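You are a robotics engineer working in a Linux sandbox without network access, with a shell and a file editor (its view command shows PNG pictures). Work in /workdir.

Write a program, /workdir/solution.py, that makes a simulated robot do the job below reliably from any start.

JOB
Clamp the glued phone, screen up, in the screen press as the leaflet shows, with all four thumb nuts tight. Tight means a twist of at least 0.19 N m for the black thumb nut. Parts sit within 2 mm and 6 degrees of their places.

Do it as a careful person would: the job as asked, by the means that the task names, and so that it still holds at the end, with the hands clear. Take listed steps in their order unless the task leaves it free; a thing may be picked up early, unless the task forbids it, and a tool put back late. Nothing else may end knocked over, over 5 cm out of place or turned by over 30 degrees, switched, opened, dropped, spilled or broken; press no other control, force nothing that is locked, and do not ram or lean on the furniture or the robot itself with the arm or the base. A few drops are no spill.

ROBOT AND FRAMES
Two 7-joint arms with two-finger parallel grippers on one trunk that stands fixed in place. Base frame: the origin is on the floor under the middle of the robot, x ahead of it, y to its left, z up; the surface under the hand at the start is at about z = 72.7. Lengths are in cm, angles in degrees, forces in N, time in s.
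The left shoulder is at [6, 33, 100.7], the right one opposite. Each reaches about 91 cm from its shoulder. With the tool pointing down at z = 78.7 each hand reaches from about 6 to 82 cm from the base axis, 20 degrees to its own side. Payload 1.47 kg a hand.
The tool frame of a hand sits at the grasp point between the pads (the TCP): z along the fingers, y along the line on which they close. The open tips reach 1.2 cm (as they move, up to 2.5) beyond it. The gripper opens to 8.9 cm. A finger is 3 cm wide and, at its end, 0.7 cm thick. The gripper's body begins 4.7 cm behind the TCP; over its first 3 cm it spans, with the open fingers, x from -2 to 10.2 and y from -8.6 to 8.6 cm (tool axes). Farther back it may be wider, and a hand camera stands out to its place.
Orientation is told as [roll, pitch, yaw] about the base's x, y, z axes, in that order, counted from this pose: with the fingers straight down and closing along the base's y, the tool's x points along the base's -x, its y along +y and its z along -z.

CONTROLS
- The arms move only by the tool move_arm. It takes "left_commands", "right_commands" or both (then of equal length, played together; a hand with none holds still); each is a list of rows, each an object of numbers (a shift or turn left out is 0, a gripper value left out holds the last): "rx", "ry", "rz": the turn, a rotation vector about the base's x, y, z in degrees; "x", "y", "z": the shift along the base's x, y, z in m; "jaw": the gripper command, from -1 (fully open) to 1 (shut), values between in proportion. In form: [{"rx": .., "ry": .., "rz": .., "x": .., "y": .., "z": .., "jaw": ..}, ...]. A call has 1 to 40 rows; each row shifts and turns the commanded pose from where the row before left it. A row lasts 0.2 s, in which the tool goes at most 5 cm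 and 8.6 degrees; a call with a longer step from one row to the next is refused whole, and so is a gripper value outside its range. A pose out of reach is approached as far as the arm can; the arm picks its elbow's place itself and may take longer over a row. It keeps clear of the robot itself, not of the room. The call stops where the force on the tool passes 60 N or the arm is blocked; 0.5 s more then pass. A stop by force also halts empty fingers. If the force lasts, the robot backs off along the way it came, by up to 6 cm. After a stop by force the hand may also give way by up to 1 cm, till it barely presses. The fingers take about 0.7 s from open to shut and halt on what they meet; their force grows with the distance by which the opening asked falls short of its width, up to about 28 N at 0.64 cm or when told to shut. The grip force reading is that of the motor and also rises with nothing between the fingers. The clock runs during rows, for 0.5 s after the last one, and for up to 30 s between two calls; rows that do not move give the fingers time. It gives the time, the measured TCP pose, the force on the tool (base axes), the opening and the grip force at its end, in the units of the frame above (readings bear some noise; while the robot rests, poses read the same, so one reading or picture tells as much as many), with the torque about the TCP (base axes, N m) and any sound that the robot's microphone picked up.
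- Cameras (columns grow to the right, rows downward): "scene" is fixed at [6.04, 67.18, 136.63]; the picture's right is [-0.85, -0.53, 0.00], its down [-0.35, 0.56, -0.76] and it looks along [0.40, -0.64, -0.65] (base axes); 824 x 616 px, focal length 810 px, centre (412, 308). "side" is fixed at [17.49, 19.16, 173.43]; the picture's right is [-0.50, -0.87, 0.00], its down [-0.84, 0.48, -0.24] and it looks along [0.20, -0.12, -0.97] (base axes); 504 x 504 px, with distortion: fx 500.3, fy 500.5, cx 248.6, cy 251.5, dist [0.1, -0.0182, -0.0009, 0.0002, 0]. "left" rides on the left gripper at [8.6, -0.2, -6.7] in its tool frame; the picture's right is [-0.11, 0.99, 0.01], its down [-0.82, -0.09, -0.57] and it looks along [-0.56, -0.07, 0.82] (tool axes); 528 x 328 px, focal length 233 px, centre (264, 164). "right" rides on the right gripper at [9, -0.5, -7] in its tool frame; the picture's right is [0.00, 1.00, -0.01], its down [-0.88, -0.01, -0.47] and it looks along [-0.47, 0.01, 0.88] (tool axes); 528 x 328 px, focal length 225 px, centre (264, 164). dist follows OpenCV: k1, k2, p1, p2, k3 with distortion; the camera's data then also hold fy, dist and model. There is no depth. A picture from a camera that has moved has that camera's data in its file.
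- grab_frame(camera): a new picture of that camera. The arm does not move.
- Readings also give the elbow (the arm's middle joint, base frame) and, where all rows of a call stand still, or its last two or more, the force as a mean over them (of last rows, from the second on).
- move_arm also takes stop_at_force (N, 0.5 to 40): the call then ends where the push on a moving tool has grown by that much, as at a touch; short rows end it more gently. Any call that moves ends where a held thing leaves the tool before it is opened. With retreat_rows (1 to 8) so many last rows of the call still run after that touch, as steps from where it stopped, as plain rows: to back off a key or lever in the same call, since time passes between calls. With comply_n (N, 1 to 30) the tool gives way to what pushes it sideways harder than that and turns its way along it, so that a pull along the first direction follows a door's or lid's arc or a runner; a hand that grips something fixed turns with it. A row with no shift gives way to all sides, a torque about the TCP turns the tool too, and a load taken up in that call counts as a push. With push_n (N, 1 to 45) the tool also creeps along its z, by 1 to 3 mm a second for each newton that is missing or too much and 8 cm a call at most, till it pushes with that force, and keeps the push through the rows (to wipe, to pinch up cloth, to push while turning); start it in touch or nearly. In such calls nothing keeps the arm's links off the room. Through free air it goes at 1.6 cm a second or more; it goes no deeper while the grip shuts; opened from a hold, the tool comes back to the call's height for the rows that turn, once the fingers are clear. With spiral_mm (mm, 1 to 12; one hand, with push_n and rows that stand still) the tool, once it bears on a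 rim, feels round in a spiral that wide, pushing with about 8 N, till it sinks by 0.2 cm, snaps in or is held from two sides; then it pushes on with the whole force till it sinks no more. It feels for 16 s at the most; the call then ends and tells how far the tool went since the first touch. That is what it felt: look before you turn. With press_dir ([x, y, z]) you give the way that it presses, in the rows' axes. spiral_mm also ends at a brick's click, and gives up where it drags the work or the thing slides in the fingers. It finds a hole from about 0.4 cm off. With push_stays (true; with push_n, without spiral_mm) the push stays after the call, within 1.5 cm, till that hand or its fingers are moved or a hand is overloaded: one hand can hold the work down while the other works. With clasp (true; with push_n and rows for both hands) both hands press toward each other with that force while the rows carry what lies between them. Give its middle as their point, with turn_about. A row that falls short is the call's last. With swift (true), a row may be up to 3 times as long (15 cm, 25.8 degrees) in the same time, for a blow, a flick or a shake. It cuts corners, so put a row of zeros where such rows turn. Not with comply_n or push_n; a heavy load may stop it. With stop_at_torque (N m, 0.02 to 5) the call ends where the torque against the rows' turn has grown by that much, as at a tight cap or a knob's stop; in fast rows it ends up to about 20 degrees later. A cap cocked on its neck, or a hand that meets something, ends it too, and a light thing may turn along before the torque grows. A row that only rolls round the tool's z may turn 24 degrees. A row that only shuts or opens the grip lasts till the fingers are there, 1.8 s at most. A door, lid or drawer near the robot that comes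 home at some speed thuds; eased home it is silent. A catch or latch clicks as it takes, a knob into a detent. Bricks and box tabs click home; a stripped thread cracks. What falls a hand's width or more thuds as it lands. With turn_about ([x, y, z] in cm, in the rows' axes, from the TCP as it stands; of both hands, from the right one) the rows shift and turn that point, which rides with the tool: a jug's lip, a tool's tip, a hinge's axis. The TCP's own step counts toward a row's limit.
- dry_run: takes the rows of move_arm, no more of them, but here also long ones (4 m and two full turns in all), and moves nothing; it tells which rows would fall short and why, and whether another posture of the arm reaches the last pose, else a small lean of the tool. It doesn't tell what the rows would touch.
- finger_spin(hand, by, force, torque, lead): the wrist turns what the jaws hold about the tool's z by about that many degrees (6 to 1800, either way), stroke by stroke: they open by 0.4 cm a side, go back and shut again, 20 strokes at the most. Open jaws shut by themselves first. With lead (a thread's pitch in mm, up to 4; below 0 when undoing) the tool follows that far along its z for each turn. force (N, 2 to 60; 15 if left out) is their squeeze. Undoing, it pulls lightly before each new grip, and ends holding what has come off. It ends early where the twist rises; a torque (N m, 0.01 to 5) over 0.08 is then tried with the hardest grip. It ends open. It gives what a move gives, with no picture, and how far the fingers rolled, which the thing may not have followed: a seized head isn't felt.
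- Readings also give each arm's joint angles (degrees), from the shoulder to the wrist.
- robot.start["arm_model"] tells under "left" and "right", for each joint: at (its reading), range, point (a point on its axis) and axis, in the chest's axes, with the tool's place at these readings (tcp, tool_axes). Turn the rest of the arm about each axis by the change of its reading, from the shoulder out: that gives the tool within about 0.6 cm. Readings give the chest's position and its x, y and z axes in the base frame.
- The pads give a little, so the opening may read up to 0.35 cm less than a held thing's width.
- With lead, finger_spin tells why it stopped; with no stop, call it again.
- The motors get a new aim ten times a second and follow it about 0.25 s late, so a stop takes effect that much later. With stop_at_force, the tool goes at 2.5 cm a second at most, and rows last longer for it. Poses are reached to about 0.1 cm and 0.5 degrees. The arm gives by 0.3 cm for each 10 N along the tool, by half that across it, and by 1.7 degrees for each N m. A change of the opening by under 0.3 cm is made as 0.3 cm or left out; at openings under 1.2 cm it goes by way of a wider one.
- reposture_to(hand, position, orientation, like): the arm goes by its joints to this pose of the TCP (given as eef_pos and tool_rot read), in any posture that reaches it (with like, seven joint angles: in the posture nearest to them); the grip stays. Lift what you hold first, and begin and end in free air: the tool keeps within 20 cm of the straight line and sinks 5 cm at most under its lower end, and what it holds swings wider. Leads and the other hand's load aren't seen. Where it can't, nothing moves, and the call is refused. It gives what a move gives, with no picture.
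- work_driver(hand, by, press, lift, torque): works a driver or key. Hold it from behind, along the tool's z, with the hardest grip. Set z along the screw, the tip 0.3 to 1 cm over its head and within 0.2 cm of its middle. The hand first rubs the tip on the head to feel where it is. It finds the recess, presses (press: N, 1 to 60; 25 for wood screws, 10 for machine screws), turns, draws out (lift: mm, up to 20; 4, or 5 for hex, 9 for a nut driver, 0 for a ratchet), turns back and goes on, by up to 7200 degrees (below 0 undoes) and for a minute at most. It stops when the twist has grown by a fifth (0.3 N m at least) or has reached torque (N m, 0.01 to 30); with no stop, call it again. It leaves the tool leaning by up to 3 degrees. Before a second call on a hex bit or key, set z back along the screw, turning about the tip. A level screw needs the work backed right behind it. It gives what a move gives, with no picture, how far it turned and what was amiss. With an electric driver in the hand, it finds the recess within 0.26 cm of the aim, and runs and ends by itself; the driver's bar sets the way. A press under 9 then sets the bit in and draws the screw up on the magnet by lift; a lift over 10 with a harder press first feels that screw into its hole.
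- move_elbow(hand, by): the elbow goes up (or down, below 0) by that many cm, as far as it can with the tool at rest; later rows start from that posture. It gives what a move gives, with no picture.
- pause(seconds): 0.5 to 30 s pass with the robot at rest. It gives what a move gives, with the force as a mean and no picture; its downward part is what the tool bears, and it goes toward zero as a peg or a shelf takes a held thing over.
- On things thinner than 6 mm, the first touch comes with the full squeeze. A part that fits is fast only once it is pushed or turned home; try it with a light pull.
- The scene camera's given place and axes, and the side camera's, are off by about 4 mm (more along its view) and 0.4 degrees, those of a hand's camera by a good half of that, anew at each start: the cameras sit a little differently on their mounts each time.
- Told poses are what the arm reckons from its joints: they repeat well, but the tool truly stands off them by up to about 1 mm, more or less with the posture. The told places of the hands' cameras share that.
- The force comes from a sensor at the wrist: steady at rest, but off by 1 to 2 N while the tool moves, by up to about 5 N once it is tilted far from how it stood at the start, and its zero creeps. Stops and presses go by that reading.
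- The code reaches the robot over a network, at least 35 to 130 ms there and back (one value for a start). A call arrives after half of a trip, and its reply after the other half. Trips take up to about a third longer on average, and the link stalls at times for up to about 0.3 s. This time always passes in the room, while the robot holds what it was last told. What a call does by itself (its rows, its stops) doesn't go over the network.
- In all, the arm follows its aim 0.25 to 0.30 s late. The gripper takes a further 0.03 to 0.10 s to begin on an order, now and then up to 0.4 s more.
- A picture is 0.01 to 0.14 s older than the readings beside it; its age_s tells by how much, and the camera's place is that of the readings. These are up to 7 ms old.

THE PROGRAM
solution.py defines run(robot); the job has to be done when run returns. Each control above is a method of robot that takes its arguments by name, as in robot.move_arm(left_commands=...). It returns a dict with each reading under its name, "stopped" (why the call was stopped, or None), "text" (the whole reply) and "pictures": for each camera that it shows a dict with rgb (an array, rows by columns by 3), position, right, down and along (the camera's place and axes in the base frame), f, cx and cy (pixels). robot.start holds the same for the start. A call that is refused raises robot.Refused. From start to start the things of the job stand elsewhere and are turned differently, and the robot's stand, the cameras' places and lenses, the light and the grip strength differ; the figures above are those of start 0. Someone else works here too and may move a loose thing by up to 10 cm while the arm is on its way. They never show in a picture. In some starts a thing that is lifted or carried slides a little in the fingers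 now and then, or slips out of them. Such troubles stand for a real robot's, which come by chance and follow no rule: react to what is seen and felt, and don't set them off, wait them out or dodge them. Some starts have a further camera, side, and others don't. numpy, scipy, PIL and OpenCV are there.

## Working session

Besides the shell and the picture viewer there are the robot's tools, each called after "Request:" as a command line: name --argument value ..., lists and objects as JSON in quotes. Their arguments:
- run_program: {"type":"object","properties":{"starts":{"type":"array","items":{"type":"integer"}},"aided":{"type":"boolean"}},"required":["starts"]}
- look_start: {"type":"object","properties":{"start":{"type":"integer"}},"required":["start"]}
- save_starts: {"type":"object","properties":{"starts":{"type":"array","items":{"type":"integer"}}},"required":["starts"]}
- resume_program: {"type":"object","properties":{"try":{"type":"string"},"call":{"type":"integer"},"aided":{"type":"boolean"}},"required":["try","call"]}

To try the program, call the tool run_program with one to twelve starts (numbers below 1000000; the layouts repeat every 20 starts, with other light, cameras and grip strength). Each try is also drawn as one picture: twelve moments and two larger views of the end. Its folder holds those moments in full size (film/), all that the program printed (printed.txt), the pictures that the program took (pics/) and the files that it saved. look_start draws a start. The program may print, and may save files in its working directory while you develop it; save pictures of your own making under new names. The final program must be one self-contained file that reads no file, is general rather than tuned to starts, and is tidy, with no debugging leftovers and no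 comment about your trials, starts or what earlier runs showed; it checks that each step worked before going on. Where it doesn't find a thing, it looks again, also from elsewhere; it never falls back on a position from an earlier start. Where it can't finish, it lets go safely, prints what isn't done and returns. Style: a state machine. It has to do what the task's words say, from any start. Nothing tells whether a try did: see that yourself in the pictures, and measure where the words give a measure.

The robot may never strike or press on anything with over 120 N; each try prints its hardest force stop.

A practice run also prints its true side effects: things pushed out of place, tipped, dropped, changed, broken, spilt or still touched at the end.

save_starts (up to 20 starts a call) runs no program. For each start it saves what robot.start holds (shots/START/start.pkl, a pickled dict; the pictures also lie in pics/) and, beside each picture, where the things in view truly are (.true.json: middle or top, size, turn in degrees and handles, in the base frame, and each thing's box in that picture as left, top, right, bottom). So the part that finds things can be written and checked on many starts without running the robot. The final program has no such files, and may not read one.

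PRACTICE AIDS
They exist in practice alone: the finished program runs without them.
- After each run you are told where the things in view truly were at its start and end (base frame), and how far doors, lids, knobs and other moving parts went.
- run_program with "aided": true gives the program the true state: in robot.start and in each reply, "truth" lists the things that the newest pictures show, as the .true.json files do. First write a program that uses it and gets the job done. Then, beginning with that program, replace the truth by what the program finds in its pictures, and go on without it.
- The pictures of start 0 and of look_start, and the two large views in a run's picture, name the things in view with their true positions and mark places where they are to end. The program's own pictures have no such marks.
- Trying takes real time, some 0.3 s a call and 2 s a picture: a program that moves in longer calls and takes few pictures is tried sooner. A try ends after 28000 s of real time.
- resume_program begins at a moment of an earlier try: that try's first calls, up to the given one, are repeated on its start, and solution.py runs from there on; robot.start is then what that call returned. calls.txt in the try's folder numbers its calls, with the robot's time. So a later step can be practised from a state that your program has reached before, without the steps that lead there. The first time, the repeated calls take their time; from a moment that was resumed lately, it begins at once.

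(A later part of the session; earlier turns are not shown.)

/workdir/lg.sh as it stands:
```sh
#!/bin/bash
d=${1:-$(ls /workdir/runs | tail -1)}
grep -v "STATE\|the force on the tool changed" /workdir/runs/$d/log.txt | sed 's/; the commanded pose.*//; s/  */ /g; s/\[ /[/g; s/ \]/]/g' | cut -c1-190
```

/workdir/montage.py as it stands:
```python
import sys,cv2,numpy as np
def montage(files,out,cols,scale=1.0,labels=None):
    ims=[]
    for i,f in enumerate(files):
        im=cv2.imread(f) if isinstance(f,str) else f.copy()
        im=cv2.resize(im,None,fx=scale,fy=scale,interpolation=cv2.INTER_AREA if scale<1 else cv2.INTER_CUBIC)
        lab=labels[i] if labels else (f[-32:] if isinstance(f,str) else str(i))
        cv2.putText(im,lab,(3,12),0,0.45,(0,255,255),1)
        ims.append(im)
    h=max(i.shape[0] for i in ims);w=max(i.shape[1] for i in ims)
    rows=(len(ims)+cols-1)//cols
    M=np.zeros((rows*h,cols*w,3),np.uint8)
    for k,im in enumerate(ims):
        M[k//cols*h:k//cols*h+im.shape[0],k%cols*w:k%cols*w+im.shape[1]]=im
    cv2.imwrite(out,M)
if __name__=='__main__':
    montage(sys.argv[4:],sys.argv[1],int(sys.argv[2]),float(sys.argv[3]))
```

Request:
run_program --starts '[1,4,5,8,9,10,13,14,19,12,16,7]'

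```text
start 1: the program ran to its end; ended at 2346 s after 1106 calls; force stops 1, the hardest at 135 N; side effects: none; picture: runs/034_start1/film.png
truly, at the start (base frame, cm): brass dowel middle [52.6, -2.2, 75.9], turned 177.0 degrees; brass dowel middle [81.5, -1.7, 75.9], turned 37.0 degrees; blue mould middle [71.9, 8.3, 75.8], turned 93.0 degrees; glued phone middle [71.6, 17.1, 75.8], turned 82.0 degrees; foam pad middle [73.0, 25.0, 75.7], turned -95.0 degrees; clear pressure plate middle [71.8, -22.7, 76.9], turned -20.0 degrees; red stop sleeve middle [52.3, 17.2, 74.7], turned 146.0 degrees; white washer middle [60.6, -15.5, 75.6], turned 77.0 degrees; red stop sleeve middle [53.3, 21.1, 74.7], turned 20.0 degrees; white washer middle [60.1, -21.7, 75.6], turned -103.0 degrees; red stop sleeve middle [62.9, 16.2, 75.5], turned 178.0 degrees; white washer middle [59.6, -27.8, 75.6], turned -82.0 degrees; red stop sleeve middle [56.5, 29.2, 75.5], turned 133.0 degrees; white washer middle [59.2, -34.0, 75.6], turned 71.0 degrees; black thumb nut middle [56.3, -41.0, 74.5], turned 91.0 degrees; black thumb nut middle [52.0, -13.6, 75.3], turned -36.0 degrees
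truly, at the end (base frame, cm): brass dowel middle [76.2, -6.8, 76.4], turned 69.0 degrees; blue mould middle [69.1, -6.2, 76.4], turned 85.0 degrees; glued phone middle [69.1, -6.3, 76.9], turned -96.0 degrees; foam pad middle [69.1, -6.1, 77.5], turned -95.0 degrees; clear pressure plate middle [69.1, -6.1, 79.4], turned -95.0 degrees; red stop sleeve middle [74.3, -11.4, 76.9], turned 174.0 degrees; white washer middle [62.9, -10.3, 78.9], turned 77.0 degrees; red stop sleeve middle [75.3, -2.0, 76.9], turned 25.0 degrees; white washer middle [63.8, -0.8, 78.9], turned -135.0 degrees; red stop sleeve middle [62.9, -10.4, 76.9], turned -134.0 degrees; white washer middle [74.4, -11.3, 78.9], turned -145.0 degrees; red stop sleeve middle [63.8, -0.9, 76.9], turned 40.0 degrees; white washer middle [75.2, -2.0, 78.9], turned 25.0 degrees; black thumb nut middle [74.4, -11.4, 79.8], turned 74.0 degrees; black thumb nut middle [62.9, -10.4, 79.8], turned -108.0 degrees; black thumb nut middle [75.2, -1.9, 79.8], turned -20.0 degrees
press_home: the dowel is not home
set_aside: stopped in row 15 (right hand): the arm was blocked; the commanded pose is now the measured one
set_aside: stopped in row 20 (right hand): the force on the tool changed by as much as was asked; the commanded
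pick: the fingers did not get the pad
choose: no nut is to be seen
choose: no nut is to be seen
The phone is clamped.

start 4: the program ran to its end; ended at 1108 s after 626 calls; force stops 0; side effects: none; picture: runs/034_start4/film.png
truly, at the start (base frame, cm): brass dowel middle [49.6, 29.7, 74.4], turned -69.0 degrees; brass dowel middle [67.5, -29.1, 74.4], turned -76.0 degrees; blue mould middle [64.9, 12.8, 74.2], turned -87.0 degrees; glued phone middle [67.1, 21.8, 74.2], turned 110.0 degrees; foam pad middle [63.6, 31.3, 74.1], turned -83.0 degrees; clear pressure plate middle [72.5, -16.4, 75.3], turned 16.0 degrees; red stop sleeve middle [77.2, 12.2, 74.0], turned -143.0 degrees; white washer middle [60.1, -10.9, 74.0], turned 76.0 degrees; red stop sleeve middle [50.3, 1.0, 74.0], turned -168.0 degrees; white washer middle [60.8, -17.1, 74.0], turned -86.0 degrees; red stop sleeve middle [47.5, 5.0, 73.2], turned -125.0 degrees; white washer middle [61.6, -23.1, 74.0], turned -80.0 degrees; red stop sleeve middle [47.7, 12.9, 74.0], turned -60.0 degrees; white washer middle [62.4, -29.2, 74.0], turned 88.0 degrees; black thumb nut middle [51.1, -4.0, 73.8], turned 83.0 degrees; black thumb nut middle [54.4, -33.4, 73.8], turned 86.0 degrees
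truly, at the end (base frame, cm): brass dowel middle [73.6, 1.6, 74.9], turned -36.0 degrees; brass dowel middle [59.5, -0.4, 74.9], turned -9.0 degrees; blue mould middle [66.6, 0.7, 74.8], turned -82.0 degrees; glued phone middle [66.6, 0.6, 75.3], turned -83.0 degrees; foam pad middle [66.5, 0.6, 76.0], turned -82.0 degrees; clear pressure plate middle [66.7, 0.6, 77.8], turned 98.0 degrees; red stop sleeve middle [71.7, 6.1, 75.4], turned 164.0 degrees; white washer middle [71.7, 6.0, 77.3], turned 151.0 degrees; red stop sleeve middle [61.6, -4.9, 75.4], turned 148.0 degrees; white washer middle [61.6, -4.8, 77.3], turned -99.0 degrees; red stop sleeve middle [73.0, -3.3, 75.4], turned -110.0 degrees; white washer middle [62.4, -23.6, 74.0], turned -92.0 degrees; red stop sleeve middle [60.3, 4.6, 75.4], turned -120.0 degrees; white washer middle [60.3, 4.6, 77.3], turned 105.0 degrees; black thumb nut middle [51.1, -4.0, 73.8], turned 83.0 degrees; black thumb nut middle [54.4, -33.4, 73.8], turned 86.0 degrees
pick: the phone did not come up
pick: the washer did not come up
pick: the fingers did not get the washer
choose: no washer is to be seen
choose: no washer is to be seen
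choose: no washer is to be seen
choose: no washer is to be seen
Not done: 1 x washer to fit, 4 x nut to fit.

start 5: the program ran to its end; ended at 1789 s after 915 calls; force stops 1, the hardest at 60 N; side effects: none; picture: runs/034_start5/film.png
truly, at the start (base frame, cm): brass dowel middle [73.5, -16.8, 72.5], turned 77.0 degrees; brass dowel middle [49.9, -7.8, 74.2], turned 165.0 degrees; blue mould middle [65.2, -4.9, 74.1], turned 73.0 degrees; glued phone middle [65.5, 4.0, 74.1], turned 88.0 degrees; foam pad middle [67.8, 12.1, 74.0], turned -103.0 degrees; clear pressure plate middle [60.5, -41.0, 74.8], turned 143.0 degrees; red stop sleeve middle [54.6, 4.0, 73.8], turned 102.0 degrees; white washer middle [50.5, -24.5, 73.9], turned -106.0 degrees; red stop sleeve middle [47.5, 12.3, 73.1], turned -72.0 degrees; white washer middle [49.2, -30.2, 73.9], turned 74.0 degrees; red stop sleeve middle [41.2, -14.8, 73.1], turned -43.0 degrees; white washer middle [47.8, -35.9, 73.9], turned -83.0 degrees; red stop sleeve middle [50.2, 20.8, 73.1], turned 96.0 degrees; white washer middle [46.5, -41.6, 73.9], turned 69.0 degrees; black thumb nut middle [60.7, -27.7, 73.6], turned 8.0 degrees; black thumb nut middle [37.2, -47.9, 72.9], turned 73.0 degrees
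truly, at the end (base frame, cm): brass dowel middle [66.8, -17.9, 74.7], turned -31.0 degrees; blue mould middle [60.3, -16.4, 74.6], turned 76.0 degrees; glued phone middle [60.3, -16.4, 75.1], turned -104.0 degrees; foam pad middle [60.2, -16.3, 75.8], turned -103.0 degrees; clear pressure plate middle [60.3, -16.3, 77.5], turned 77.0 degrees; red stop sleeve middle [66.7, -13.2, 75.2], turned 53.0 degrees; white washer middle [56.0, -10.6, 77.0], turned -91.0 degrees; red stop sleeve middle [53.9, -19.4, 75.2], turned -35.0 degrees; white washer middle [64.6, -22.0, 77.0], turned 113.0 degrees; red stop sleeve middle [56.0, -10.7, 75.2], turned 9.0 degrees; white washer middle [53.9, -19.5, 77.0], turned -23.0 degrees; red stop sleeve middle [64.5, -22.0, 75.2], turned 126.0 degrees; white washer middle [66.7, -13.2, 77.0], turned -117.0 degrees; black thumb nut middle [56.0, -10.7, 77.9], turned -151.0 degrees; black thumb nut middle [66.6, -13.2, 77.9], turned 25.0 degrees; black thumb nut middle [64.5, -22.0, 77.9], turned -147.0 degrees
insert: the pad did not go down
insert: the pad is not seen in the fingers
insert: stopped in row 8 (right hand): the held thing left the tool; the commanded pose is now the measured 
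insert: stopped in row 13 (right hand): the held thing left the tool; the commanded pose is now the measured
The phone is clamped.

start 8: the program ran to its end; ended at 1657 s after 850 calls; force stops 0; side effects: none; picture: runs/034_start8/film.png
truly, at the start (base frame, cm): brass dowel middle [37.1, 14.5, 75.7], turned 151.0 degrees; brass dowel middle [33.4, -51.5, 74.1], turned -180.0 degrees; blue mould middle [52.3, -6.2, 75.6], turned 69.0 degrees; glued phone middle [54.0, 1.8, 75.6], turned 74.0 degrees; foam pad middle [53.8, 10.8, 75.5], turned -95.0 degrees; clear pressure plate middle [53.6, -41.5, 76.4], turned 143.0 degrees; red stop sleeve middle [35.3, 18.6, 74.6], turned 69.0 degrees; white washer middle [41.9, -27.8, 75.4], turned 83.0 degrees; red stop sleeve middle [57.4, 17.1, 74.6], turned -140.0 degrees; white washer middle [41.4, -33.6, 75.4], turned 88.0 degrees; red stop sleeve middle [43.4, 7.3, 75.4], turned 73.0 degrees; white washer middle [40.9, -39.4, 75.4], turned -92.0 degrees; red stop sleeve middle [33.7, 5.9, 74.6], turned 123.0 degrees; white washer middle [40.4, -45.2, 75.4], turned 67.0 degrees; black thumb nut middle [36.4, -31.8, 75.3], turned 130.0 degrees; black thumb nut middle [29.1, -46.8, 74.4], turned 112.0 degrees
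truly, at the end (base frame, cm): brass dowel middle [43.3, -18.1, 76.2], turned 132.0 degrees; brass dowel middle [56.9, -19.0, 76.2], turned 119.0 degrees; blue mould middle [50.1, -18.6, 76.1], turned 86.0 degrees; glued phone middle [50.1, -18.6, 76.6], turned -94.0 degrees; foam pad middle [50.1, -18.5, 77.3], turned -94.0 degrees; clear pressure plate middle [50.1, -18.6, 79.0], turned 86.0 degrees; red stop sleeve middle [55.2, -23.4, 76.7], turned 104.0 degrees; white washer middle [44.4, -22.6, 78.5], turned 71.0 degrees; red stop sleeve middle [44.9, -13.7, 76.7], turned 146.0 degrees; white washer middle [55.2, -23.3, 78.5], turned 74.0 degrees; red stop sleeve middle [55.8, -14.4, 76.7], turned 180.0 degrees; white washer middle [44.9, -13.7, 78.5], turned -106.0 degrees; red stop sleeve middle [44.3, -22.7, 76.7], turned 153.0 degrees; white washer middle [55.8, -14.4, 78.5], turned 170.0 degrees; black thumb nut middle [44.9, -13.7, 79.4], turned 166.0 degrees; black thumb nut middle [44.4, -22.7, 79.4], turned -162.0 degrees
pick: the pad did not come up
pick: the sleeve is not where it was seen
The phone is clamped.

start 9: the program ran to its end; ended at 995 s after 482 calls; force stops 0; side effects: none; picture: runs/034_start9/film.png
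truly, at the start (base frame, cm): brass dowel middle [38.3, -15.1, 74.2], turned -18.0 degrees; brass dowel middle [31.9, 6.7, 73.4], turned -29.0 degrees; blue mould middle [51.2, 10.2, 74.0], turned 102.0 degrees; glued phone middle [51.4, 18.6, 74.0], turned 104.0 degrees; foam pad middle [48.3, 25.9, 73.9], turned -80.0 degrees; clear pressure plate middle [57.8, -17.9, 75.1], turned 25.0 degrees; red stop sleeve middle [62.0, 22.2, 72.9], turned 101.0 degrees; white washer middle [46.8, -14.0, 73.8], turned -65.0 degrees; red stop sleeve middle [62.3, 14.1, 73.1], turned 29.0 degrees; white washer middle [47.9, -19.7, 73.8], turned 97.0 degrees; red stop sleeve middle [41.7, 14.1, 73.8], turned 100.0 degrees; white washer middle [48.9, -25.4, 73.8], turned -65.0 degrees; red stop sleeve middle [32.8, 1.4, 73.1], turned -117.0 degrees; white washer middle [49.9, -31.0, 73.8], turned 108.0 degrees; black thumb nut middle [42.6, -29.1, 73.6], turned -70.0 degrees; black thumb nut middle [56.0, -32.8, 73.6], turned -98.0 degrees
truly, at the end (base frame, cm): brass dowel middle [59.1, -1.5, 74.7], turned -65.0 degrees; brass dowel middle [45.9, -4.0, 74.6], turned -7.0 degrees; blue mould middle [52.6, -2.8, 74.6], turned 100.0 degrees; glued phone middle [52.6, -2.7, 75.1], turned -80.0 degrees; foam pad middle [52.5, -2.8, 75.7], turned -79.0 degrees; clear pressure plate middle [57.8, -17.9, 75.1], turned 25.0 degrees; red stop sleeve middle [62.0, 22.2, 72.9], turned 101.0 degrees; white washer middle [46.9, -14.0, 73.8], turned -65.0 degrees; red stop sleeve middle [58.7, -6.2, 75.1], turned -2.0 degrees; white washer middle [47.9, -19.7, 73.8], turned 97.0 degrees; red stop sleeve middle [57.1, 2.6, 75.1], turned 55.0 degrees; white washer middle [48.9, -25.4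, 73.8], turned -65.0 degrees; red stop sleeve middle [46.5, 0.7, 75.1], turned -147.0 degrees; white washer middle [49.9, -31.0, 73.8], turned 108.0 degrees; black thumb nut middle [42.7, -29.1, 73.6], turned -70.0 degrees; black thumb nut middle [56.0, -32.8, 73.6], turned -98.0 degrees
choose: no dowel is to be seen
press_home: the dowel is not home
pick: the hand fell short
pick: the hand fell short
pick: the hand fell short
pick: the hand fell short
Not done: 1 x sleeve to fit, 1 x plate to fit, 4 x washer to fit, 4 x nut to fit.

start 10: the program ran to its end; ended at 1664 s after 862 calls; force stops 0; side effects: none; picture: runs/034_start10/film.png
truly, at the start (base frame, cm): brass dowel middle [44.4, -16.5, 73.7], turned -32.0 degrees; brass dowel middle [51.0, -46.6, 73.7], turned 5.0 degrees; blue mould middle [64.1, 2.3, 74.3], turned 95.0 degrees; glued phone middle [65.3, 10.6, 74.3], turned 85.0 degrees; foam pad middle [61.9, 20.1, 74.2], turned -87.0 degrees; clear pressure plate middle [66.1, -41.7, 74.6], turned 145.0 degrees; red stop sleeve middle [76.1, 11.9, 73.2], turned 81.0 degrees; white washer middle [55.7, -20.5, 74.2], turned -89.0 degrees; red stop sleeve middle [46.3, 19.7, 74.1], turned -141.0 degrees; white washer middle [55.9, -26.3, 74.2], turned -104.0 degrees; red stop sleeve middle [43.9, -4.3, 73.4], turned 60.0 degrees; white washer middle [56.3, -32.3, 74.2], turned 94.0 degrees; red stop sleeve middle [43.8, 11.4, 73.4], turned -103.0 degrees; white washer middle [56.7, -38.2, 74.2], turned -71.0 degrees; black thumb nut middle [60.9, -24.6, 73.9], turned 126.0 degrees; black thumb nut middle [44.6, -22.1, 73.1], turned 158.0 degrees
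truly, at the end (base frame, cm): blue mould middle [62.4, -9.3, 74.9], turned 92.0 degrees; glued phone middle [62.4, -9.2, 75.4], turned -88.0 degrees; foam pad middle [62.4, -9.3, 76.1], turned -88.0 degrees; clear pressure plate middle [62.5, -9.3, 77.8], turned 92.0 degrees; red stop sleeve middle [68.0, -13.8, 75.5], turned 69.0 degrees; white washer middle [56.8, -4.9, 77.3], turned -122.0 degrees; red stop sleeve middle [67.8, -4.6, 75.5], turned 81.0 degrees; white washer middle [57.0, -14.1, 77.3], turned -154.0 degrees; red stop sleeve middle [57.0, -14.1, 75.5], turned 119.0 degrees; white washer middle [68.1, -13.8, 77.3], turned 47.0 degrees; red stop sleeve middle [56.8, -4.9, 75.5], turned -165.0 degrees; white washer middle [67.9, -4.6, 77.3], turned -118.0 degrees; black thumb nut middle [67.8, -4.6, 78.2], turned 152.0 degrees; black thumb nut middle [56.7, -4.9, 78.2], turned -173.0 degrees; black thumb nut middle [68.1, -13.8, 78.2], turned 124.0 degrees; black thumb nut middle [57.0, -14.1, 78.2], turned -153.0 degrees
pick: the sleeve is not where it was seen
insert: the washer did not go down
insert: the washer did not go down
The phone is clamped.

start 13: the program ran to its end; ended at 1597 s after 813 calls; force stops 0; side effects: none; picture: runs/034_start13/film.png
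truly, at the start (base frame, cm): brass dowel middle [38.6, -8.7, 75.6], turned -147.0 degrees; brass dowel middle [34.6, -41.7, 74.8], turned 166.0 degrees; blue mould middle [52.7, 3.6, 75.4], turned 77.0 degrees; glued phone middle [53.6, 12.9, 75.4], turned -113.0 degrees; foam pad middle [56.0, 22.5, 75.3], turned -98.0 degrees; clear pressure plate middle [49.4, -35.0, 76.1], turned 110.0 degrees; red stop sleeve middle [65.4, -7.2, 74.3], turned 75.0 degrees; white washer middle [41.5, -17.1, 75.2], turned -117.0 degrees; red stop sleeve middle [43.5, 23.4, 75.2], turned 73.0 degrees; white washer middle [40.7, -23.1, 75.2], turned 60.0 degrees; red stop sleeve middle [39.4, 16.2, 75.2], turned -155.0 degrees; white washer middle [39.9, -29.1, 75.2], turned 83.0 degrees; red stop sleeve middle [34.6, 9.4, 74.4], turned 126.0 degrees; white washer middle [38.9, -35.2, 75.2], turned -107.0 degrees; black thumb nut middle [51.2, -17.6, 75.0], turned 115.0 degrees; black thumb nut middle [29.8, -35.1, 75.0], turned -99.0 degrees
truly, at the end (base frame, cm): brass dowel middle [43.7, -6.6, 76.1], turned -115.0 degrees; brass dowel middle [57.6, -9.3, 76.1], turned -117.0 degrees; blue mould middle [50.7, -8.0, 76.0], turned 79.0 degrees; glued phone middle [50.7, -8.0, 76.5], turned -101.0 degrees; foam pad middle [50.7, -7.9, 77.2], turned -101.0 degrees; clear pressure plate middle [50.7, -7.9, 79.0], turned 79.0 degrees; red stop sleeve middle [55.5, -13.6, 76.6], turned 43.0 degrees; white washer middle [46.0, -2.2, 78.5], turned -96.0 degrees; red stop sleeve middle [44.2, -11.6, 76.6], turned -80.0 degrees; white washer middle [57.2, -4.3, 78.5], turned 72.0 degrees; red stop sleeve middle [57.2, -4.4, 76.6], turned 129.0 degrees; white washer middle [55.4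, -13.7, 78.5], turned 118.0 degrees; red stop sleeve middle [46.0, -2.3, 76.6], turned 63.0 degrees; white washer middle [44.3, -11.6, 78.5], turned -154.0 degrees; black thumb nut middle [46.0, -2.2, 79.4], turned 162.0 degrees; black thumb nut middle [44.2, -11.5, 79.4], turned 170.0 degrees
choose: no washer is to be seen
The phone is clamped.

start 14: the program ran to its end; ended at 2017 s after 1064 calls; force stops 0; side effects: none; picture: runs/034_start14/film.png
truly, at the start (base frame, cm): brass dowel middle [53.9, 25.7, 75.5], turned -17.0 degrees; brass dowel middle [52.0, 12.7, 75.5], turned -84.0 degrees; blue mould middle [68.0, 12.1, 75.4], turned 76.0 degrees; glued phone middle [72.0, 20.4, 75.4], turned -96.0 degrees; foam pad middle [71.9, 28.6, 75.3], turned -104.0 degrees; clear pressure plate middle [62.9, -19.7, 76.4], turned 55.0 degrees; red stop sleeve middle [47.3, 10.6, 74.4], turned -38.0 degrees; white washer middle [54.4, -7.6, 75.2], turned -108.0 degrees; red stop sleeve middle [60.8, 20.8, 75.2], turned 167.0 degrees; white washer middle [53.1, -13.3, 75.2], turned -89.0 degrees; red stop sleeve middle [56.9, 14.0, 75.2], turned 71.0 degrees; white washer middle [51.7, -18.9, 75.2], turned 57.0 degrees; red stop sleeve middle [57.7, 27.7, 75.2], turned -66.0 degrees; white washer middle [50.4, -24.6, 75.2], turned -108.0 degrees; black thumb nut middle [49.2, -10.5, 75.0], turned 46.0 degrees; black thumb nut middle [47.4, 4.6, 74.3], turned 132.0 degrees
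truly, at the end (base frame, cm): brass dowel middle [70.7, -1.0, 76.0], turned -12.0 degrees; brass dowel middle [57.6, 2.2, 76.0], turned -119.0 degrees; blue mould middle [64.2, 0.7, 76.0], turned 76.0 degrees; glued phone middle [64.2, 0.7, 76.4], turned -104.0 degrees; foam pad middle [64.2, 0.6, 77.1], turned -104.0 degrees; clear pressure plate middle [64.1, 0.7, 78.8], turned 76.0 degrees; red stop sleeve middle [57.8, -2.4, 76.5], turned -116.0 degrees; white washer middle [60.0, 6.3, 78.3], turned -78.0 degrees; red stop sleeve middle [60.0, 6.3, 76.5], turned 77.0 degrees; white washer middle [70.5, 3.7, 78.3], turned -59.0 degrees; red stop sleeve middle [68.4, -5.0, 76.5], turned 116.0 degrees; white washer middle [57.8, -2.4, 78.3], turned 68.0 degrees; red stop sleeve middle [70.5, 3.7, 76.5], turned 175.0 degrees; white washer middle [68.4, -5.0, 78.3], turned -109.0 degrees; black thumb nut middle [59.9, 6.3, 79.2], turned -140.0 degrees; black thumb nut middle [70.5, 3.7, 79.2], turned -163.0 degrees
pick: the pad did not come up
pick: stopped in row 13 (right hand): the arm was blocked; the commanded pose is now the measured one
The phone is clamped.

start 19: the program ran to its end; ended at 1823 s after 896 calls; force stops 0; side effects: none; picture: runs/034_start19/film.png
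truly, at the start (base frame, cm): brass dowel middle [57.9, -16.2, 74.1], turned -137.0 degrees; brass dowel middle [52.7, -29.3, 73.3], turned -30.0 degrees; blue mould middle [69.3, 2.6, 73.9], turned -69.0 degrees; glued phone middle [66.3, 9.7, 73.9], turned 105.0 degrees; foam pad middle [65.7, 18.6, 73.8], turned -82.0 degrees; clear pressure plate middle [73.6, -36.6, 74.6], turned -165.0 degrees; red stop sleeve middle [53.4, -7.7, 73.7], turned 91.0 degrees; white washer middle [62.7, -22.1, 73.7], turned -88.0 degrees; red stop sleeve middle [47.7, 8.4, 73.0], turned -154.0 degrees; white washer middle [63.5, -27.9, 73.7], turned 103.0 degrees; red stop sleeve middle [51.5, 1.2, 73.7], turned 14.0 degrees; white washer middle [64.4, -33.7, 73.7], turned 85.0 degrees; red stop sleeve middle [53.5, 19.0, 73.7], turned 156.0 degrees; white washer middle [65.3, -39.6, 73.7], turned -98.0 degrees; black thumb nut middle [50.3, -13.0, 72.8], turned 179.0 degrees; black thumb nut middle [56.1, -11.6, 73.5], turned -70.0 degrees
truly, at the end (base frame, cm): brass dowel middle [75.5, -9.8, 74.6], turned -137.0 degrees; brass dowel middle [61.9, -11.8, 74.6], turned 27.0 degrees; blue mould middle [68.7, -10.9, 74.5], turned -81.0 degrees; glued phone middle [68.7, -10.8, 75.0], turned -81.0 degrees; foam pad middle [68.7, -10.8, 75.7], turned -82.0 degrees; clear pressure plate middle [68.7, -10.9, 77.4], turned -82.0 degrees; red stop sleeve middle [63.8, -16.2, 75.0], turned 165.0 degrees; white washer middle [63.9, -16.1, 76.9], turned -132.0 degrees; red stop sleeve middle [74.8, -14.5, 75.0], turned -66.0 degrees; white washer middle [62.5, -7.1, 76.9], turned 60.0 degrees; red stop sleeve middle [62.6, -7.1, 75.0], turned -33.0 degrees; white washer middle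 [74.8, -14.5, 76.9], turned 162.0 degrees; red stop sleeve middle [73.5, -5.4, 75.0], turned 157.0 degrees; white washer middle [73.5, -5.5, 76.9], turned 0.0 degrees; black thumb nut middle [62.5, -7.1, 77.8], turned 60.0 degrees; black thumb nut middle [74.8, -14.5, 77.8], turned 166.0 degrees
pick: the fingers did not get the pad
choose: no pad is to be seen
pick: the sleeve is not where it was seen
The phone is clamped.

start 12: the program ran to its end; ended at 1956 s after 1119 calls; force stops 0; side effects: none; picture: runs/034_start12/film.png
truly, at the start (base frame, cm): brass dowel middle [72.7, -2.2, 74.0], turned 8.0 degrees; brass dowel middle [52.9, -43.3, 74.0], turned 132.0 degrees; blue mould middle [59.1, 7.3, 74.6], turned 109.0 degrees; glued phone middle [56.3, 14.8, 74.6], turned 99.0 degrees; foam pad middle [55.2, 22.6, 74.5], turned -79.0 degrees; clear pressure plate middle [70.9, -24.9, 75.5], turned -156.0 degrees; red stop sleeve middle [36.8, 14.6, 73.7], turned 151.0 degrees; white washer middle [54.5, -17.1, 74.4], turned 117.0 degrees; red stop sleeve middle [38.8, 4.8, 73.7], turned -44.0 degrees; white washer middle [55.6, -22.7, 74.4], turned -98.0 degrees; red stop sleeve middle [42.4, 27.1, 73.7], turned -106.0 degrees; white washer middle [56.7, -28.3, 74.4], turned 110.0 degrees; red stop sleeve middle [48.4, 4.0, 74.4], turned -153.0 degrees; white washer middle [57.8, -34.0, 74.4], turned 115.0 degrees; black thumb nut middle [54.3, -38.1, 74.2], turned -163.0 degrees; black thumb nut middle [45.9, -7.5, 74.2], turned 56.0 degrees
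truly, at the end (base frame, cm): brass dowel middle [66.6, -4.5, 75.3], turned 11.0 degrees; brass dowel middle [53.5, -7.0, 75.2], turned -124.0 degrees; blue mould middle [60.1, -5.8, 75.2], turned 101.0 degrees; glued phone middle [60.1, -5.8, 75.6], turned -78.0 degrees; foam pad middle [60.1, -5.8, 76.3], turned -79.0 degrees; clear pressure plate middle [60.0, -5.7, 78.0], turned -80.0 degrees; red stop sleeve middle [64.5, -0.4, 75.7], turned 105.0 degrees; white washer middle [66.1, -9.1, 77.5], turned 76.0 degrees; red stop sleeve middle [54.0, -2.3, 75.7], turned -102.0 degrees; white washer middle [64.6, -0.4, 77.5], turned -114.0 degrees; red stop sleeve middle [66.1, -9.1, 75.7], turned -103.0 degrees; white washer middle [54.0, -2.4, 77.5], turned 113.0 degrees; red stop sleeve middle [55.6, -11.1, 75.7], turned -103.0 degrees; white washer middle [55.6, -11.1, 77.5], turned 77.0 degrees; black thumb nut middle [64.5, -0.4, 78.4], turned 82.0 degrees; black thumb nut middle [66.1, -9.1, 78.4], turned -173.0 degrees
survey: the press or its leaflet is not to be seen
choose: no sleeve is to be seen
choose: no sleeve is to be seen
pick: the washer is not where it was seen
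The phone is clamped.

start 16: the program ran to its end; ended at 1792 s after 926 calls; force stops 0; side effects: none; picture: runs/034_start16/film.png
truly, at the start (base frame, cm): brass dowel middle [31.8, 21.9, 74.3], turned 141.0 degrees; brass dowel middle [32.7, 17.7, 74.3], turned 60.0 degrees; blue mould middle [47.2, 14.3, 74.2], turned -94.0 degrees; glued phone middle [47.8, 23.2, 74.2], turned 88.0 degrees; foam pad middle [49.1, 31.2, 74.1], turned -92.0 degrees; clear pressure plate middle [49.1, -20.4, 75.0], turned -100.0 degrees; red stop sleeve middle [43.7, 38.2, 73.2], turned 138.0 degrees; white washer middle [39.4, -8.3, 74.0], turned -80.0 degrees; red stop sleeve middle [35.6, 33.0, 74.0], turned -151.0 degrees; white washer middle [39.2, -14.2, 74.0], turned 74.0 degrees; red stop sleeve middle [36.7, 21.0, 74.0], turned 50.0 degrees; white washer middle [39.1, -20.1, 74.0], turned 76.0 degrees; red stop sleeve middle [37.9, 31.2, 74.0], turned 166.0 degrees; white washer middle [38.9, -26.0, 74.0], turned -82.0 degrees; black thumb nut middle [29.7, -0.4, 73.1], turned 163.0 degrees; black thumb nut middle [34.0, -10.4, 73.8], turned -153.0 degrees
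truly, at the end (base frame, cm): brass dowel middle [53.0, 0.3, 74.8], turned 95.0 degrees; blue mould middle [46.2, 1.1, 74.8], turned -96.0 degrees; glued phone middle [46.3, 1.1, 75.2], turned -96.0 degrees; foam pad middle [46.2, 1.0, 75.9], turned -96.0 degrees; clear pressure plate middle [46.2, 1.1, 77.6], turned -96.0 degrees; red stop sleeve middle [40.2, -2.9, 75.3], turned 34.0 degrees; white washer middle [40.3, -2.9, 77.2], turned -69.0 degrees; red stop sleeve middle [41.3, 6.2, 75.3], turned 111.0 degrees; white washer middle [51.2, -4.1, 77.2], turned 100.0 degrees; red stop sleeve middle [52.2, 5.0, 75.3], turned 26.0 degrees; white washer middle [52.2, 5.0, 77.2], turned 131.0 degrees; red stop sleeve middle [51.2, -4.1, 75.3], turned 103.0 degrees; white washer middle [41.2, 6.1, 77.2], turned 3.0 degrees; black thumb nut middle [52.2, 5.0, 78.1], turned 154.0 degrees; black thumb nut middle [40.2, -2.9, 78.1], turned 26.0 degrees; black thumb nut middle [41.2, 6.2, 78.1], turned -148.0 degrees
pick: the nut is not where it was seen
The phone is clamped.

start 7: the program ran to its end; ended at 372 s after 172 calls; force stops 0; side effects: none; picture: runs/034_start7/film.png
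truly, at the start (base frame, cm): brass dowel middle [30.2, 26.4, 75.8], turned 120.0 degrees; brass dowel middle [30.7, -6.7, 75.8], turned -25.0 degrees; blue mould middle [44.7, 15.0, 75.7], turned 97.0 degrees; glued phone middle [42.0, 25.1, 75.7], turned -88.0 degrees; foam pad middle [42.5, 33.9, 75.6], turned -88.0 degrees; clear pressure plate middle [45.1, -27.4, 76.0], turned 159.0 degrees; red stop sleeve middle [31.3, 39.4, 74.7], turned -95.0 degrees; white washer middle [35.4, -7.2, 75.5], turned -77.0 degrees; red stop sleeve middle [53.3, 22.3, 75.5], turned -63.0 degrees; white washer middle [35.7, -13.2, 75.5], turned -105.0 degrees; red stop sleeve middle [23.9, 21.1, 74.7], turned -134.0 degrees; white washer middle [35.9, -19.2, 75.5], turned -100.0 degrees; red stop sleeve middle [28.7, 28.6, 75.5], turned -137.0 degrees; white washer middle [36.2, -25.2, 75.5], turned 106.0 degrees; black thumb nut middle [49.0, -6.0, 75.2], turned 15.0 degrees; black thumb nut middle [41.4, -6.6, 75.2], turned 82.0 degrees
truly, at the end (base frame, cm): brass dowel middle [49.3, 5.0, 77.2], turned -63.0 degrees; brass dowel middle [36.0, 2.9, 76.3], turned -11.0 degrees; blue mould middle [44.7, 15.0, 75.7], turned 97.0 degrees; glued phone middle [42.0, 25.1, 75.7], turned -88.0 degrees; foam pad middle [42.5, 33.9, 75.6], turned -88.0 degrees; clear pressure plate middle [45.1, -27.4, 76.0], turned 159.0 degrees; red stop sleeve middle [31.3, 39.4, 74.7], turned -95.0 degrees; white washer middle [35.4, -7.2, 75.5], turned -77.0 degrees; red stop sleeve middle [53.3, 22.3, 75.5], turned -63.0 degrees; white washer middle [35.7, -13.2, 75.5], turned -105.0 degrees; red stop sleeve middle [23.9, 21.1, 74.7], turned -134.0 degrees; white washer middle [35.9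, -19.2, 75.5], turned -100.0 degrees; red stop sleeve middle [28.7, 28.6, 75.5], turned -137.0 degrees; white washer middle [36.2, -25.2, 75.5], turned 106.0 degrees; black thumb nut middle [49.0, -6.0, 75.2], turned 15.0 degrees; black thumb nut middle [41.4, -6.6, 75.2], turned 82.0 degrees
insert: stopped in row 28 (left hand): the held thing left the tool; the commanded pose is now the measured 
choose: no dowel is within reach
choose: no dowel is within reach
choose: no dowel is within reach
Not done: 1 x dowel to fit, 1 x mould to fit, 1 x phone to fit, 1 x pad to fit, 4 x sleeve to fit, 1 x plate to fit, 4 x washer to fit, 4 x nut to fit.
```

```bash
cd /workdir; grep -h -B6 -A3 "passed its limit" runs/034_start{1,5}/log.txt | grep -v "STATE\|changed by as" | sed 's/  */ /g' | cut -c1-170; echo; ./lg.sh 034_start1 | grep -B7 -A1 "was blocked\|SETBACK stopped in row 20" | grep -v "stock\|seen" | cut -c1-180
```

```text
[64] press [-0.02 -0.03 0. ] [-0.06 0.1 0.1 ] 0.894 1025
[73] first [-0.01 -0.07 0.46] [ 0.08 -0.07 -0. ] depth 0.91 [-1. 0.5 3.6] 138.5
[74] entry [ 0.08 -0.15 0.45] [-0.05 -0.24 -0.01] depth 0.91 [-1.9 0.6 8.5] 141.5
[80] touch left [ 0.03 -0.02 0.89] -220.0 0.0
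[81] stop: stopped in row 9 (left hand): the force on the tool passed its limit at 135 N (the readings are from after the stop); the commanded pose is now the measured on
[87] touch left [ 0.02 -0.01 -1.03] -220.0 0.0
[87] SETBACK the dowel is not home 
--
[127] press [0.16 0.06 0. ] [ 0.13 0.11 -0.04] 0.927 1016
[136] first [0.02 0.01 0.73] [ 0.29 -0.27 -0. ] depth 0.868 [2.4 0.8 2.1] 273.1
[137] entry [0.08 0. 0.54] [ 0.23 -0.35 0.1 ] depth 0.868 [-1. -0.4 8.9] 276.2
[143] touch right [0.03 0.04 0.54] -160.0 0.0
[145] stop: stopped in row 3 (right hand): the force on the tool passed its limit at 60 N (the readings are from after the stop); the commanded pose is now the measured o
[148] touch right [0.08 0.04 0.02] -160.0 0.0

[117] press [-0. 0.22 0.] [0.06 0.08 0.09] 0.986 667
[120] held [0.04 0.02 0.04] [-0.04 0.16 -0.03] 0.903 [0.11 0.03 0.06] [-0.17 1.31 -0.22] 0.988
[120] press [-0.01 -0.01 0.] [0.05 0.09 -0.] 0.993 704
[129] first [-0.01 -0. 0.79] [0.18 0.09 0.] depth 0.91 [-2.2 -0.5 2.5] 255.0
[130] entry [0.1 0.04 0.75] [0.33 -0.23 -0.] depth 0.91 [-2.8 -0.6 8.2] 258.1
[132] spiral [0.12 -0.05 0.23] [0.1 0.14 -0.8] depth 0.91 [-4.2 0.2 8.8] 275.0
[138] touch right [-0.01 0.01 0.32] -160.0 20.0
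[139] stop: stopped in row 25 (right hand): the arm was blocked
[143] touch right [-0. -0.06 0.01] -160.0 20.0
--
[155] pinch -200 0.8 [0.6 2.1 0.3]
[159] MOVE dowel right 19.081 relays 1 [62.94 -6.08 76.29] yaw/lean [317. -28. 265. 62.] seat None
[165] down [0.05 -0.02 0.04]
[166] grip 0.033 28.1 [-0.5 -0.1 2.5]
[169] held [-0. 0.02 -0.] [-0.02 -0.03 0.03] 0.853 [-0.06 0.02 0.06] [0.03 1.66 0.34] 0.919
[171] stop: stopped in row 15 (right hand): the arm was blocked
[171] short [60.63 -40.91 80.77] [60.58 -41.44 77.76] [0.32 0.21 -0.41] [-54.3 54.3 35. 88.9 29.5 72.5 -127.8]
[171] SETBACK stopped in row 15 (right hand): the arm was blocked
[175] put down [0.03 -0.04 0.]
```

```bash
cd /workdir && for s in 1 4 5 8 9 10 13 14 19 12 16 7; do echo -n "$s: "; ./lg.sh 034_start$s | sed -n '/MOVE dowel/,/MOVE mould/p' | grep "first\|entry\|spiral\|touch\|pinch" | sed 's/ left//; s/ right//' | tr -d '[]' | awk '{ if ($2=="pinch") printf "P(%s,%s) ", $5,$6; else printf "%s%s ", substr($2,1,1), $5}'; echo -n " | mould: "; ./lg.sh 034_start$s | sed -n '/MOVE mould/,/MOVE phone/p' | grep "grip\|entry\|spiral\|sunk" | tr -d '[]' | awk '{ if ($2=="grip") printf "g%s ", $3; else printf "%s%s ", substr($2,1,2), $5}'; echo; done
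```

```text
1: f0.46 e0.45 t0.89 t-1.03 f0.79 e0.75 s0.23 t0.32 t0.01 P(0.,0.9) P(0.6,2.1) f0.59 e0.01 t0.01 P(0.,0.2) P(0.1,0.3)  | mould: g-0.254 en0.48 su-0.12 
4: f0.81 e0.78 s0.49 t0.36 t-0.1 P(0.,-0.3) P(0.4,0.4) e0.05 t-0.07 P(0.8,0.3) P(0.4,-0.6)  | mould: g-0.244 en1.32 su-0.09 
5: f0.76 e0.56 t0.52 t0. P(0.5,0.1) P(0.2,0.3) f0.73 e0.54 t0.54 t0.02 P(0.4,1.) P(0.4,0.7)  | mould: g-0.42 en0.92 su-0.04 
8: f0.85 e0.84 s0.04 t0. P(-0.1,0.) P(0.,-0.2) f0.84 e-0. t-0.02 P(0.2,0.2) P(-0.2,-0.6)  | mould: g-0.19 en1.09 su-0.02 
9: f0.78 e0.56 t0.52 t-0. P(-0.9,-0.4) P(0.,-0.8) f0.51 e0.52 t-0.96 f0.75 e0.73 s0.14 t0.28 t0.03 P(-1.2,-0.6) P(-0.4,-0.9)  | mould: g-0.417 en1.35 su-0.05 
10: f0.8 e0.75 s0.53 t0.46 t0.13 P(0.,0.5) P(1.4,2.1) f0.82 e0.77 s0.42 t0.37 t0.05 P(0.2,0.3) P(0.,0.3)  | mould: g-0.274 en0.5 su0.02 
13: f0.77 e0.57 t0.58 t0.02 P(-1.3,1.9) P(0.1,0.2) f0.81 e0.61 t0.59 t0.04 P(-0.8,1.1) P(0.4,0.1)  | mould: g-0.467 en0.93 su-0.03 
14: f0.77 e0.67 s0.25 t0.4 t-0.01 P(-0.7,2.1) P(-0.9,-0.1) f0.75 e0.71 s0.06 t0.25 t-0.1 P(0.1,0.1) P(0.,0.)  | mould: g-0.368 en0.46 su0.01 
19: f0.73 e0.34 t0.3 t0.06 P(-0.5,0.5) P(-0.2,-0.7) e0.03 t-0.01 P(0.1,0.3) P(0.8,-0.2)  | mould: g-0.452 en0.28 su-0.16 
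12: e0.06 t-0.09 P(0.7,-0.1) P(0.1,-0.3) f0.69 e-0.01 t-0.02 P(0.2,0.1) P(0.3,-0.2)  | mould: g-0.223 en0.69 su-0.11 
16: f0.37 e0.04 t0.02 P(-0.2,-0.1) P(-0.7,-0.1) f0.76 e0.74 s0.52 t0.48 t0.07 P(-2.1,1.7) P(-0.8,-0.5)  | mould: g-0.491 en1.37 su0.02 
7: f0.8 e0.72 s0.31 t0.39 t0.05 P(0.4,-1.1) P(-1.,-0.5)  | mould: 
```

```bash
cd /workdir && ./lg.sh 034_start1 | sed -n '/\[175\]/,/MOVE mould/p' | grep "MOVE\|short\|stop\|SETB\|put down" | cut -c1-170; for s in 5 8 9 10 13; do echo == $s; ./lg.sh 034_start$s | grep "relays [12]\|62\.\]\|put down\|short\|dry" | cut -c1-170; done; ./lg.sh 034_start14 | grep -B3 "SETBACK.*blocked" | cut -c1-170;  python - <<'E'
import cv2
from montage import montage
montage([cv2.imread(f'shots/{s}/pics/000_scene.png') for s in (1,14,5,9)],'tmp/m.png',2,.8,['1','14','5','9'])
E
```

```text
[175] put down [0.03 -0.04 0.]
[196] MOVE dowel right 18.994 relays 1 [63.06 -6.03 76.29] yaw/lean [318. -28. 265. 62.] seat None
[208] short [60.64 -41.49 78.55] [60.59 -41.45 77.78] [-0.21 -0.08 0.06] [-24.4 52.1 -6.8 84.2 57.9 88.5 -142.6]
[212] put down [0.01 -0.01 0.]
[233] MOVE dowel right 18.925 relays 1 [63.06 -6.05 76.29] yaw/lean [318. -28. 265. 62.] seat None
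[248] put down [0.02 -0.02 0.18]
[251] MOVE dowel right 0.052 relays 0 [68.94 -11.44 77.25] yaw/lean [205. -0. 235. 0.] seat 1
[293] MOVE mould left 1.57 relays 0 [72.08 8.27 75.57] yaw/lean [183. 20. 175. 20.] seat 0
== 5
[96] MOVE dowel right 22.324 relays 1 [73.76 -16.82 72.45] yaw/lean [346. -28. 257. 62.] seat None
[111] put down [0.02 0. 0.16]
[263] put down [0. 0.04 -0.52]
[533] short [58.25 -25.07 84.58] [66.73 -13.09 84.63] [-0.08 -0.31 25.15] [5.6 19.6 3.2 112.6 -1.3 48. 17.9]
[563] short [66.72 -13.06 84.67] [66.73 -13.09 84.63] [0.07 0.12 -0.05] [38.6 43.4 -28.9 79.7 21.9 62.4 -10.6]
== 8
[92] MOVE dowel right 18.808 relays 1 [33.57 -51.54 73.97] yaw/lean [90. -28. 265. 62.] seat None
[111] put down [0.05 -0.01 -0.07]
== 9
[157] MOVE dowel left 20.831 relays 1 [59.12 -2.75 74.49] yaw/lean [249. -28. 190. 62.] seat None
[172] put down [-0. -0.01 0.17]
[412] MOVE sleeve right 11.607 relays 0 [62.17 22.29 72.93] yaw/lean [10. -28. 295. 62.] seat 1
[413] short [59.01 15.12 86.86] [61.49 22.17 84.63] [-0.1 -0. 20.46] [45. 71.5 -15.4 21.2 14.7 87.9 -130.5]
[413] SETBACK the hand fell short 
[434] MOVE sleeve right 11.61 relays 0 [62.15 22.27 72.93] yaw/lean [9. -28. 295. 62.] seat 1
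[435] short [58.82 15.32 86.81] [61.39 22.15 84.63] [-0.1 0. 19.57] [41.2 69. 5.6 25.3 -5.2 85.7 -125.8]
[435] SETBACK the hand fell short 
[456] MOVE sleeve right 11.605 relays 0 [62.17 22.28 72.93] yaw/lean [10. -28. 295. 62.] seat 1
[457] short [59.08 14.94 86.86] [61.49 22.16 84.63] [0.1 0.2 19.84] [46.4 73.2 -27.7 19. 26.3 89.8 -132.7]
[457] SETBACK the hand fell short 
[478] MOVE sleeve right 11.58 relays 0 [62.13 22.26 72.93] yaw/lean [10. -28. 295. 62.] seat 1
[479] short [58.88 15.19 86.81] [61.38 22.13 84.63] [-0.1 -0.1 19.39] [48.1 71.5 -29.7 23.1 28.1 88.3 -133.6]
[479] SETBACK the hand fell short 
== 10
[346] MOVE sleeve left 19.071 relays 1 [76.03 11.86 73.19] yaw/lean [170. 15. 139. 15.] seat None
[361] put down [0.01 -0.03 0.04]
[365] MOVE sleeve right 7.541 relays 0 [62.93 2.84 74.69] yaw/lean [319. -28. 272. 62.] seat 2
[477] put down [0.08 0.03 -0.17]
== 13
[315] MOVE sleeve right 19.649 relays 1 [65.43 -7.19 74.27] yaw/lean [165. 15. 172. 15.] seat None
[330] put down [0.01 0. 0.02]
[333] MOVE sleeve right 7.715 relays 0 [53.69 4.8 75.82] yaw/lean [352. -28. 292. 62.] seat 2
[699] MOVE nut right 0.824 relays 0 [42.88 -30.81 74.19] yaw/lean [256. 0. 197. 0.] seat 2
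[700] stop: stopped in row 13 (right hand): the arm was blocked
[700] short [45.94 -20.92 86.13] [42.88 -30.81 86.01] [0.06 0.7 -17.59] [-74.1 26.4 93.3 135.7 -35.1 50.9 -50.9]
[700] SETBACK stopped in row 13 (right hand): the arm was blocked
```

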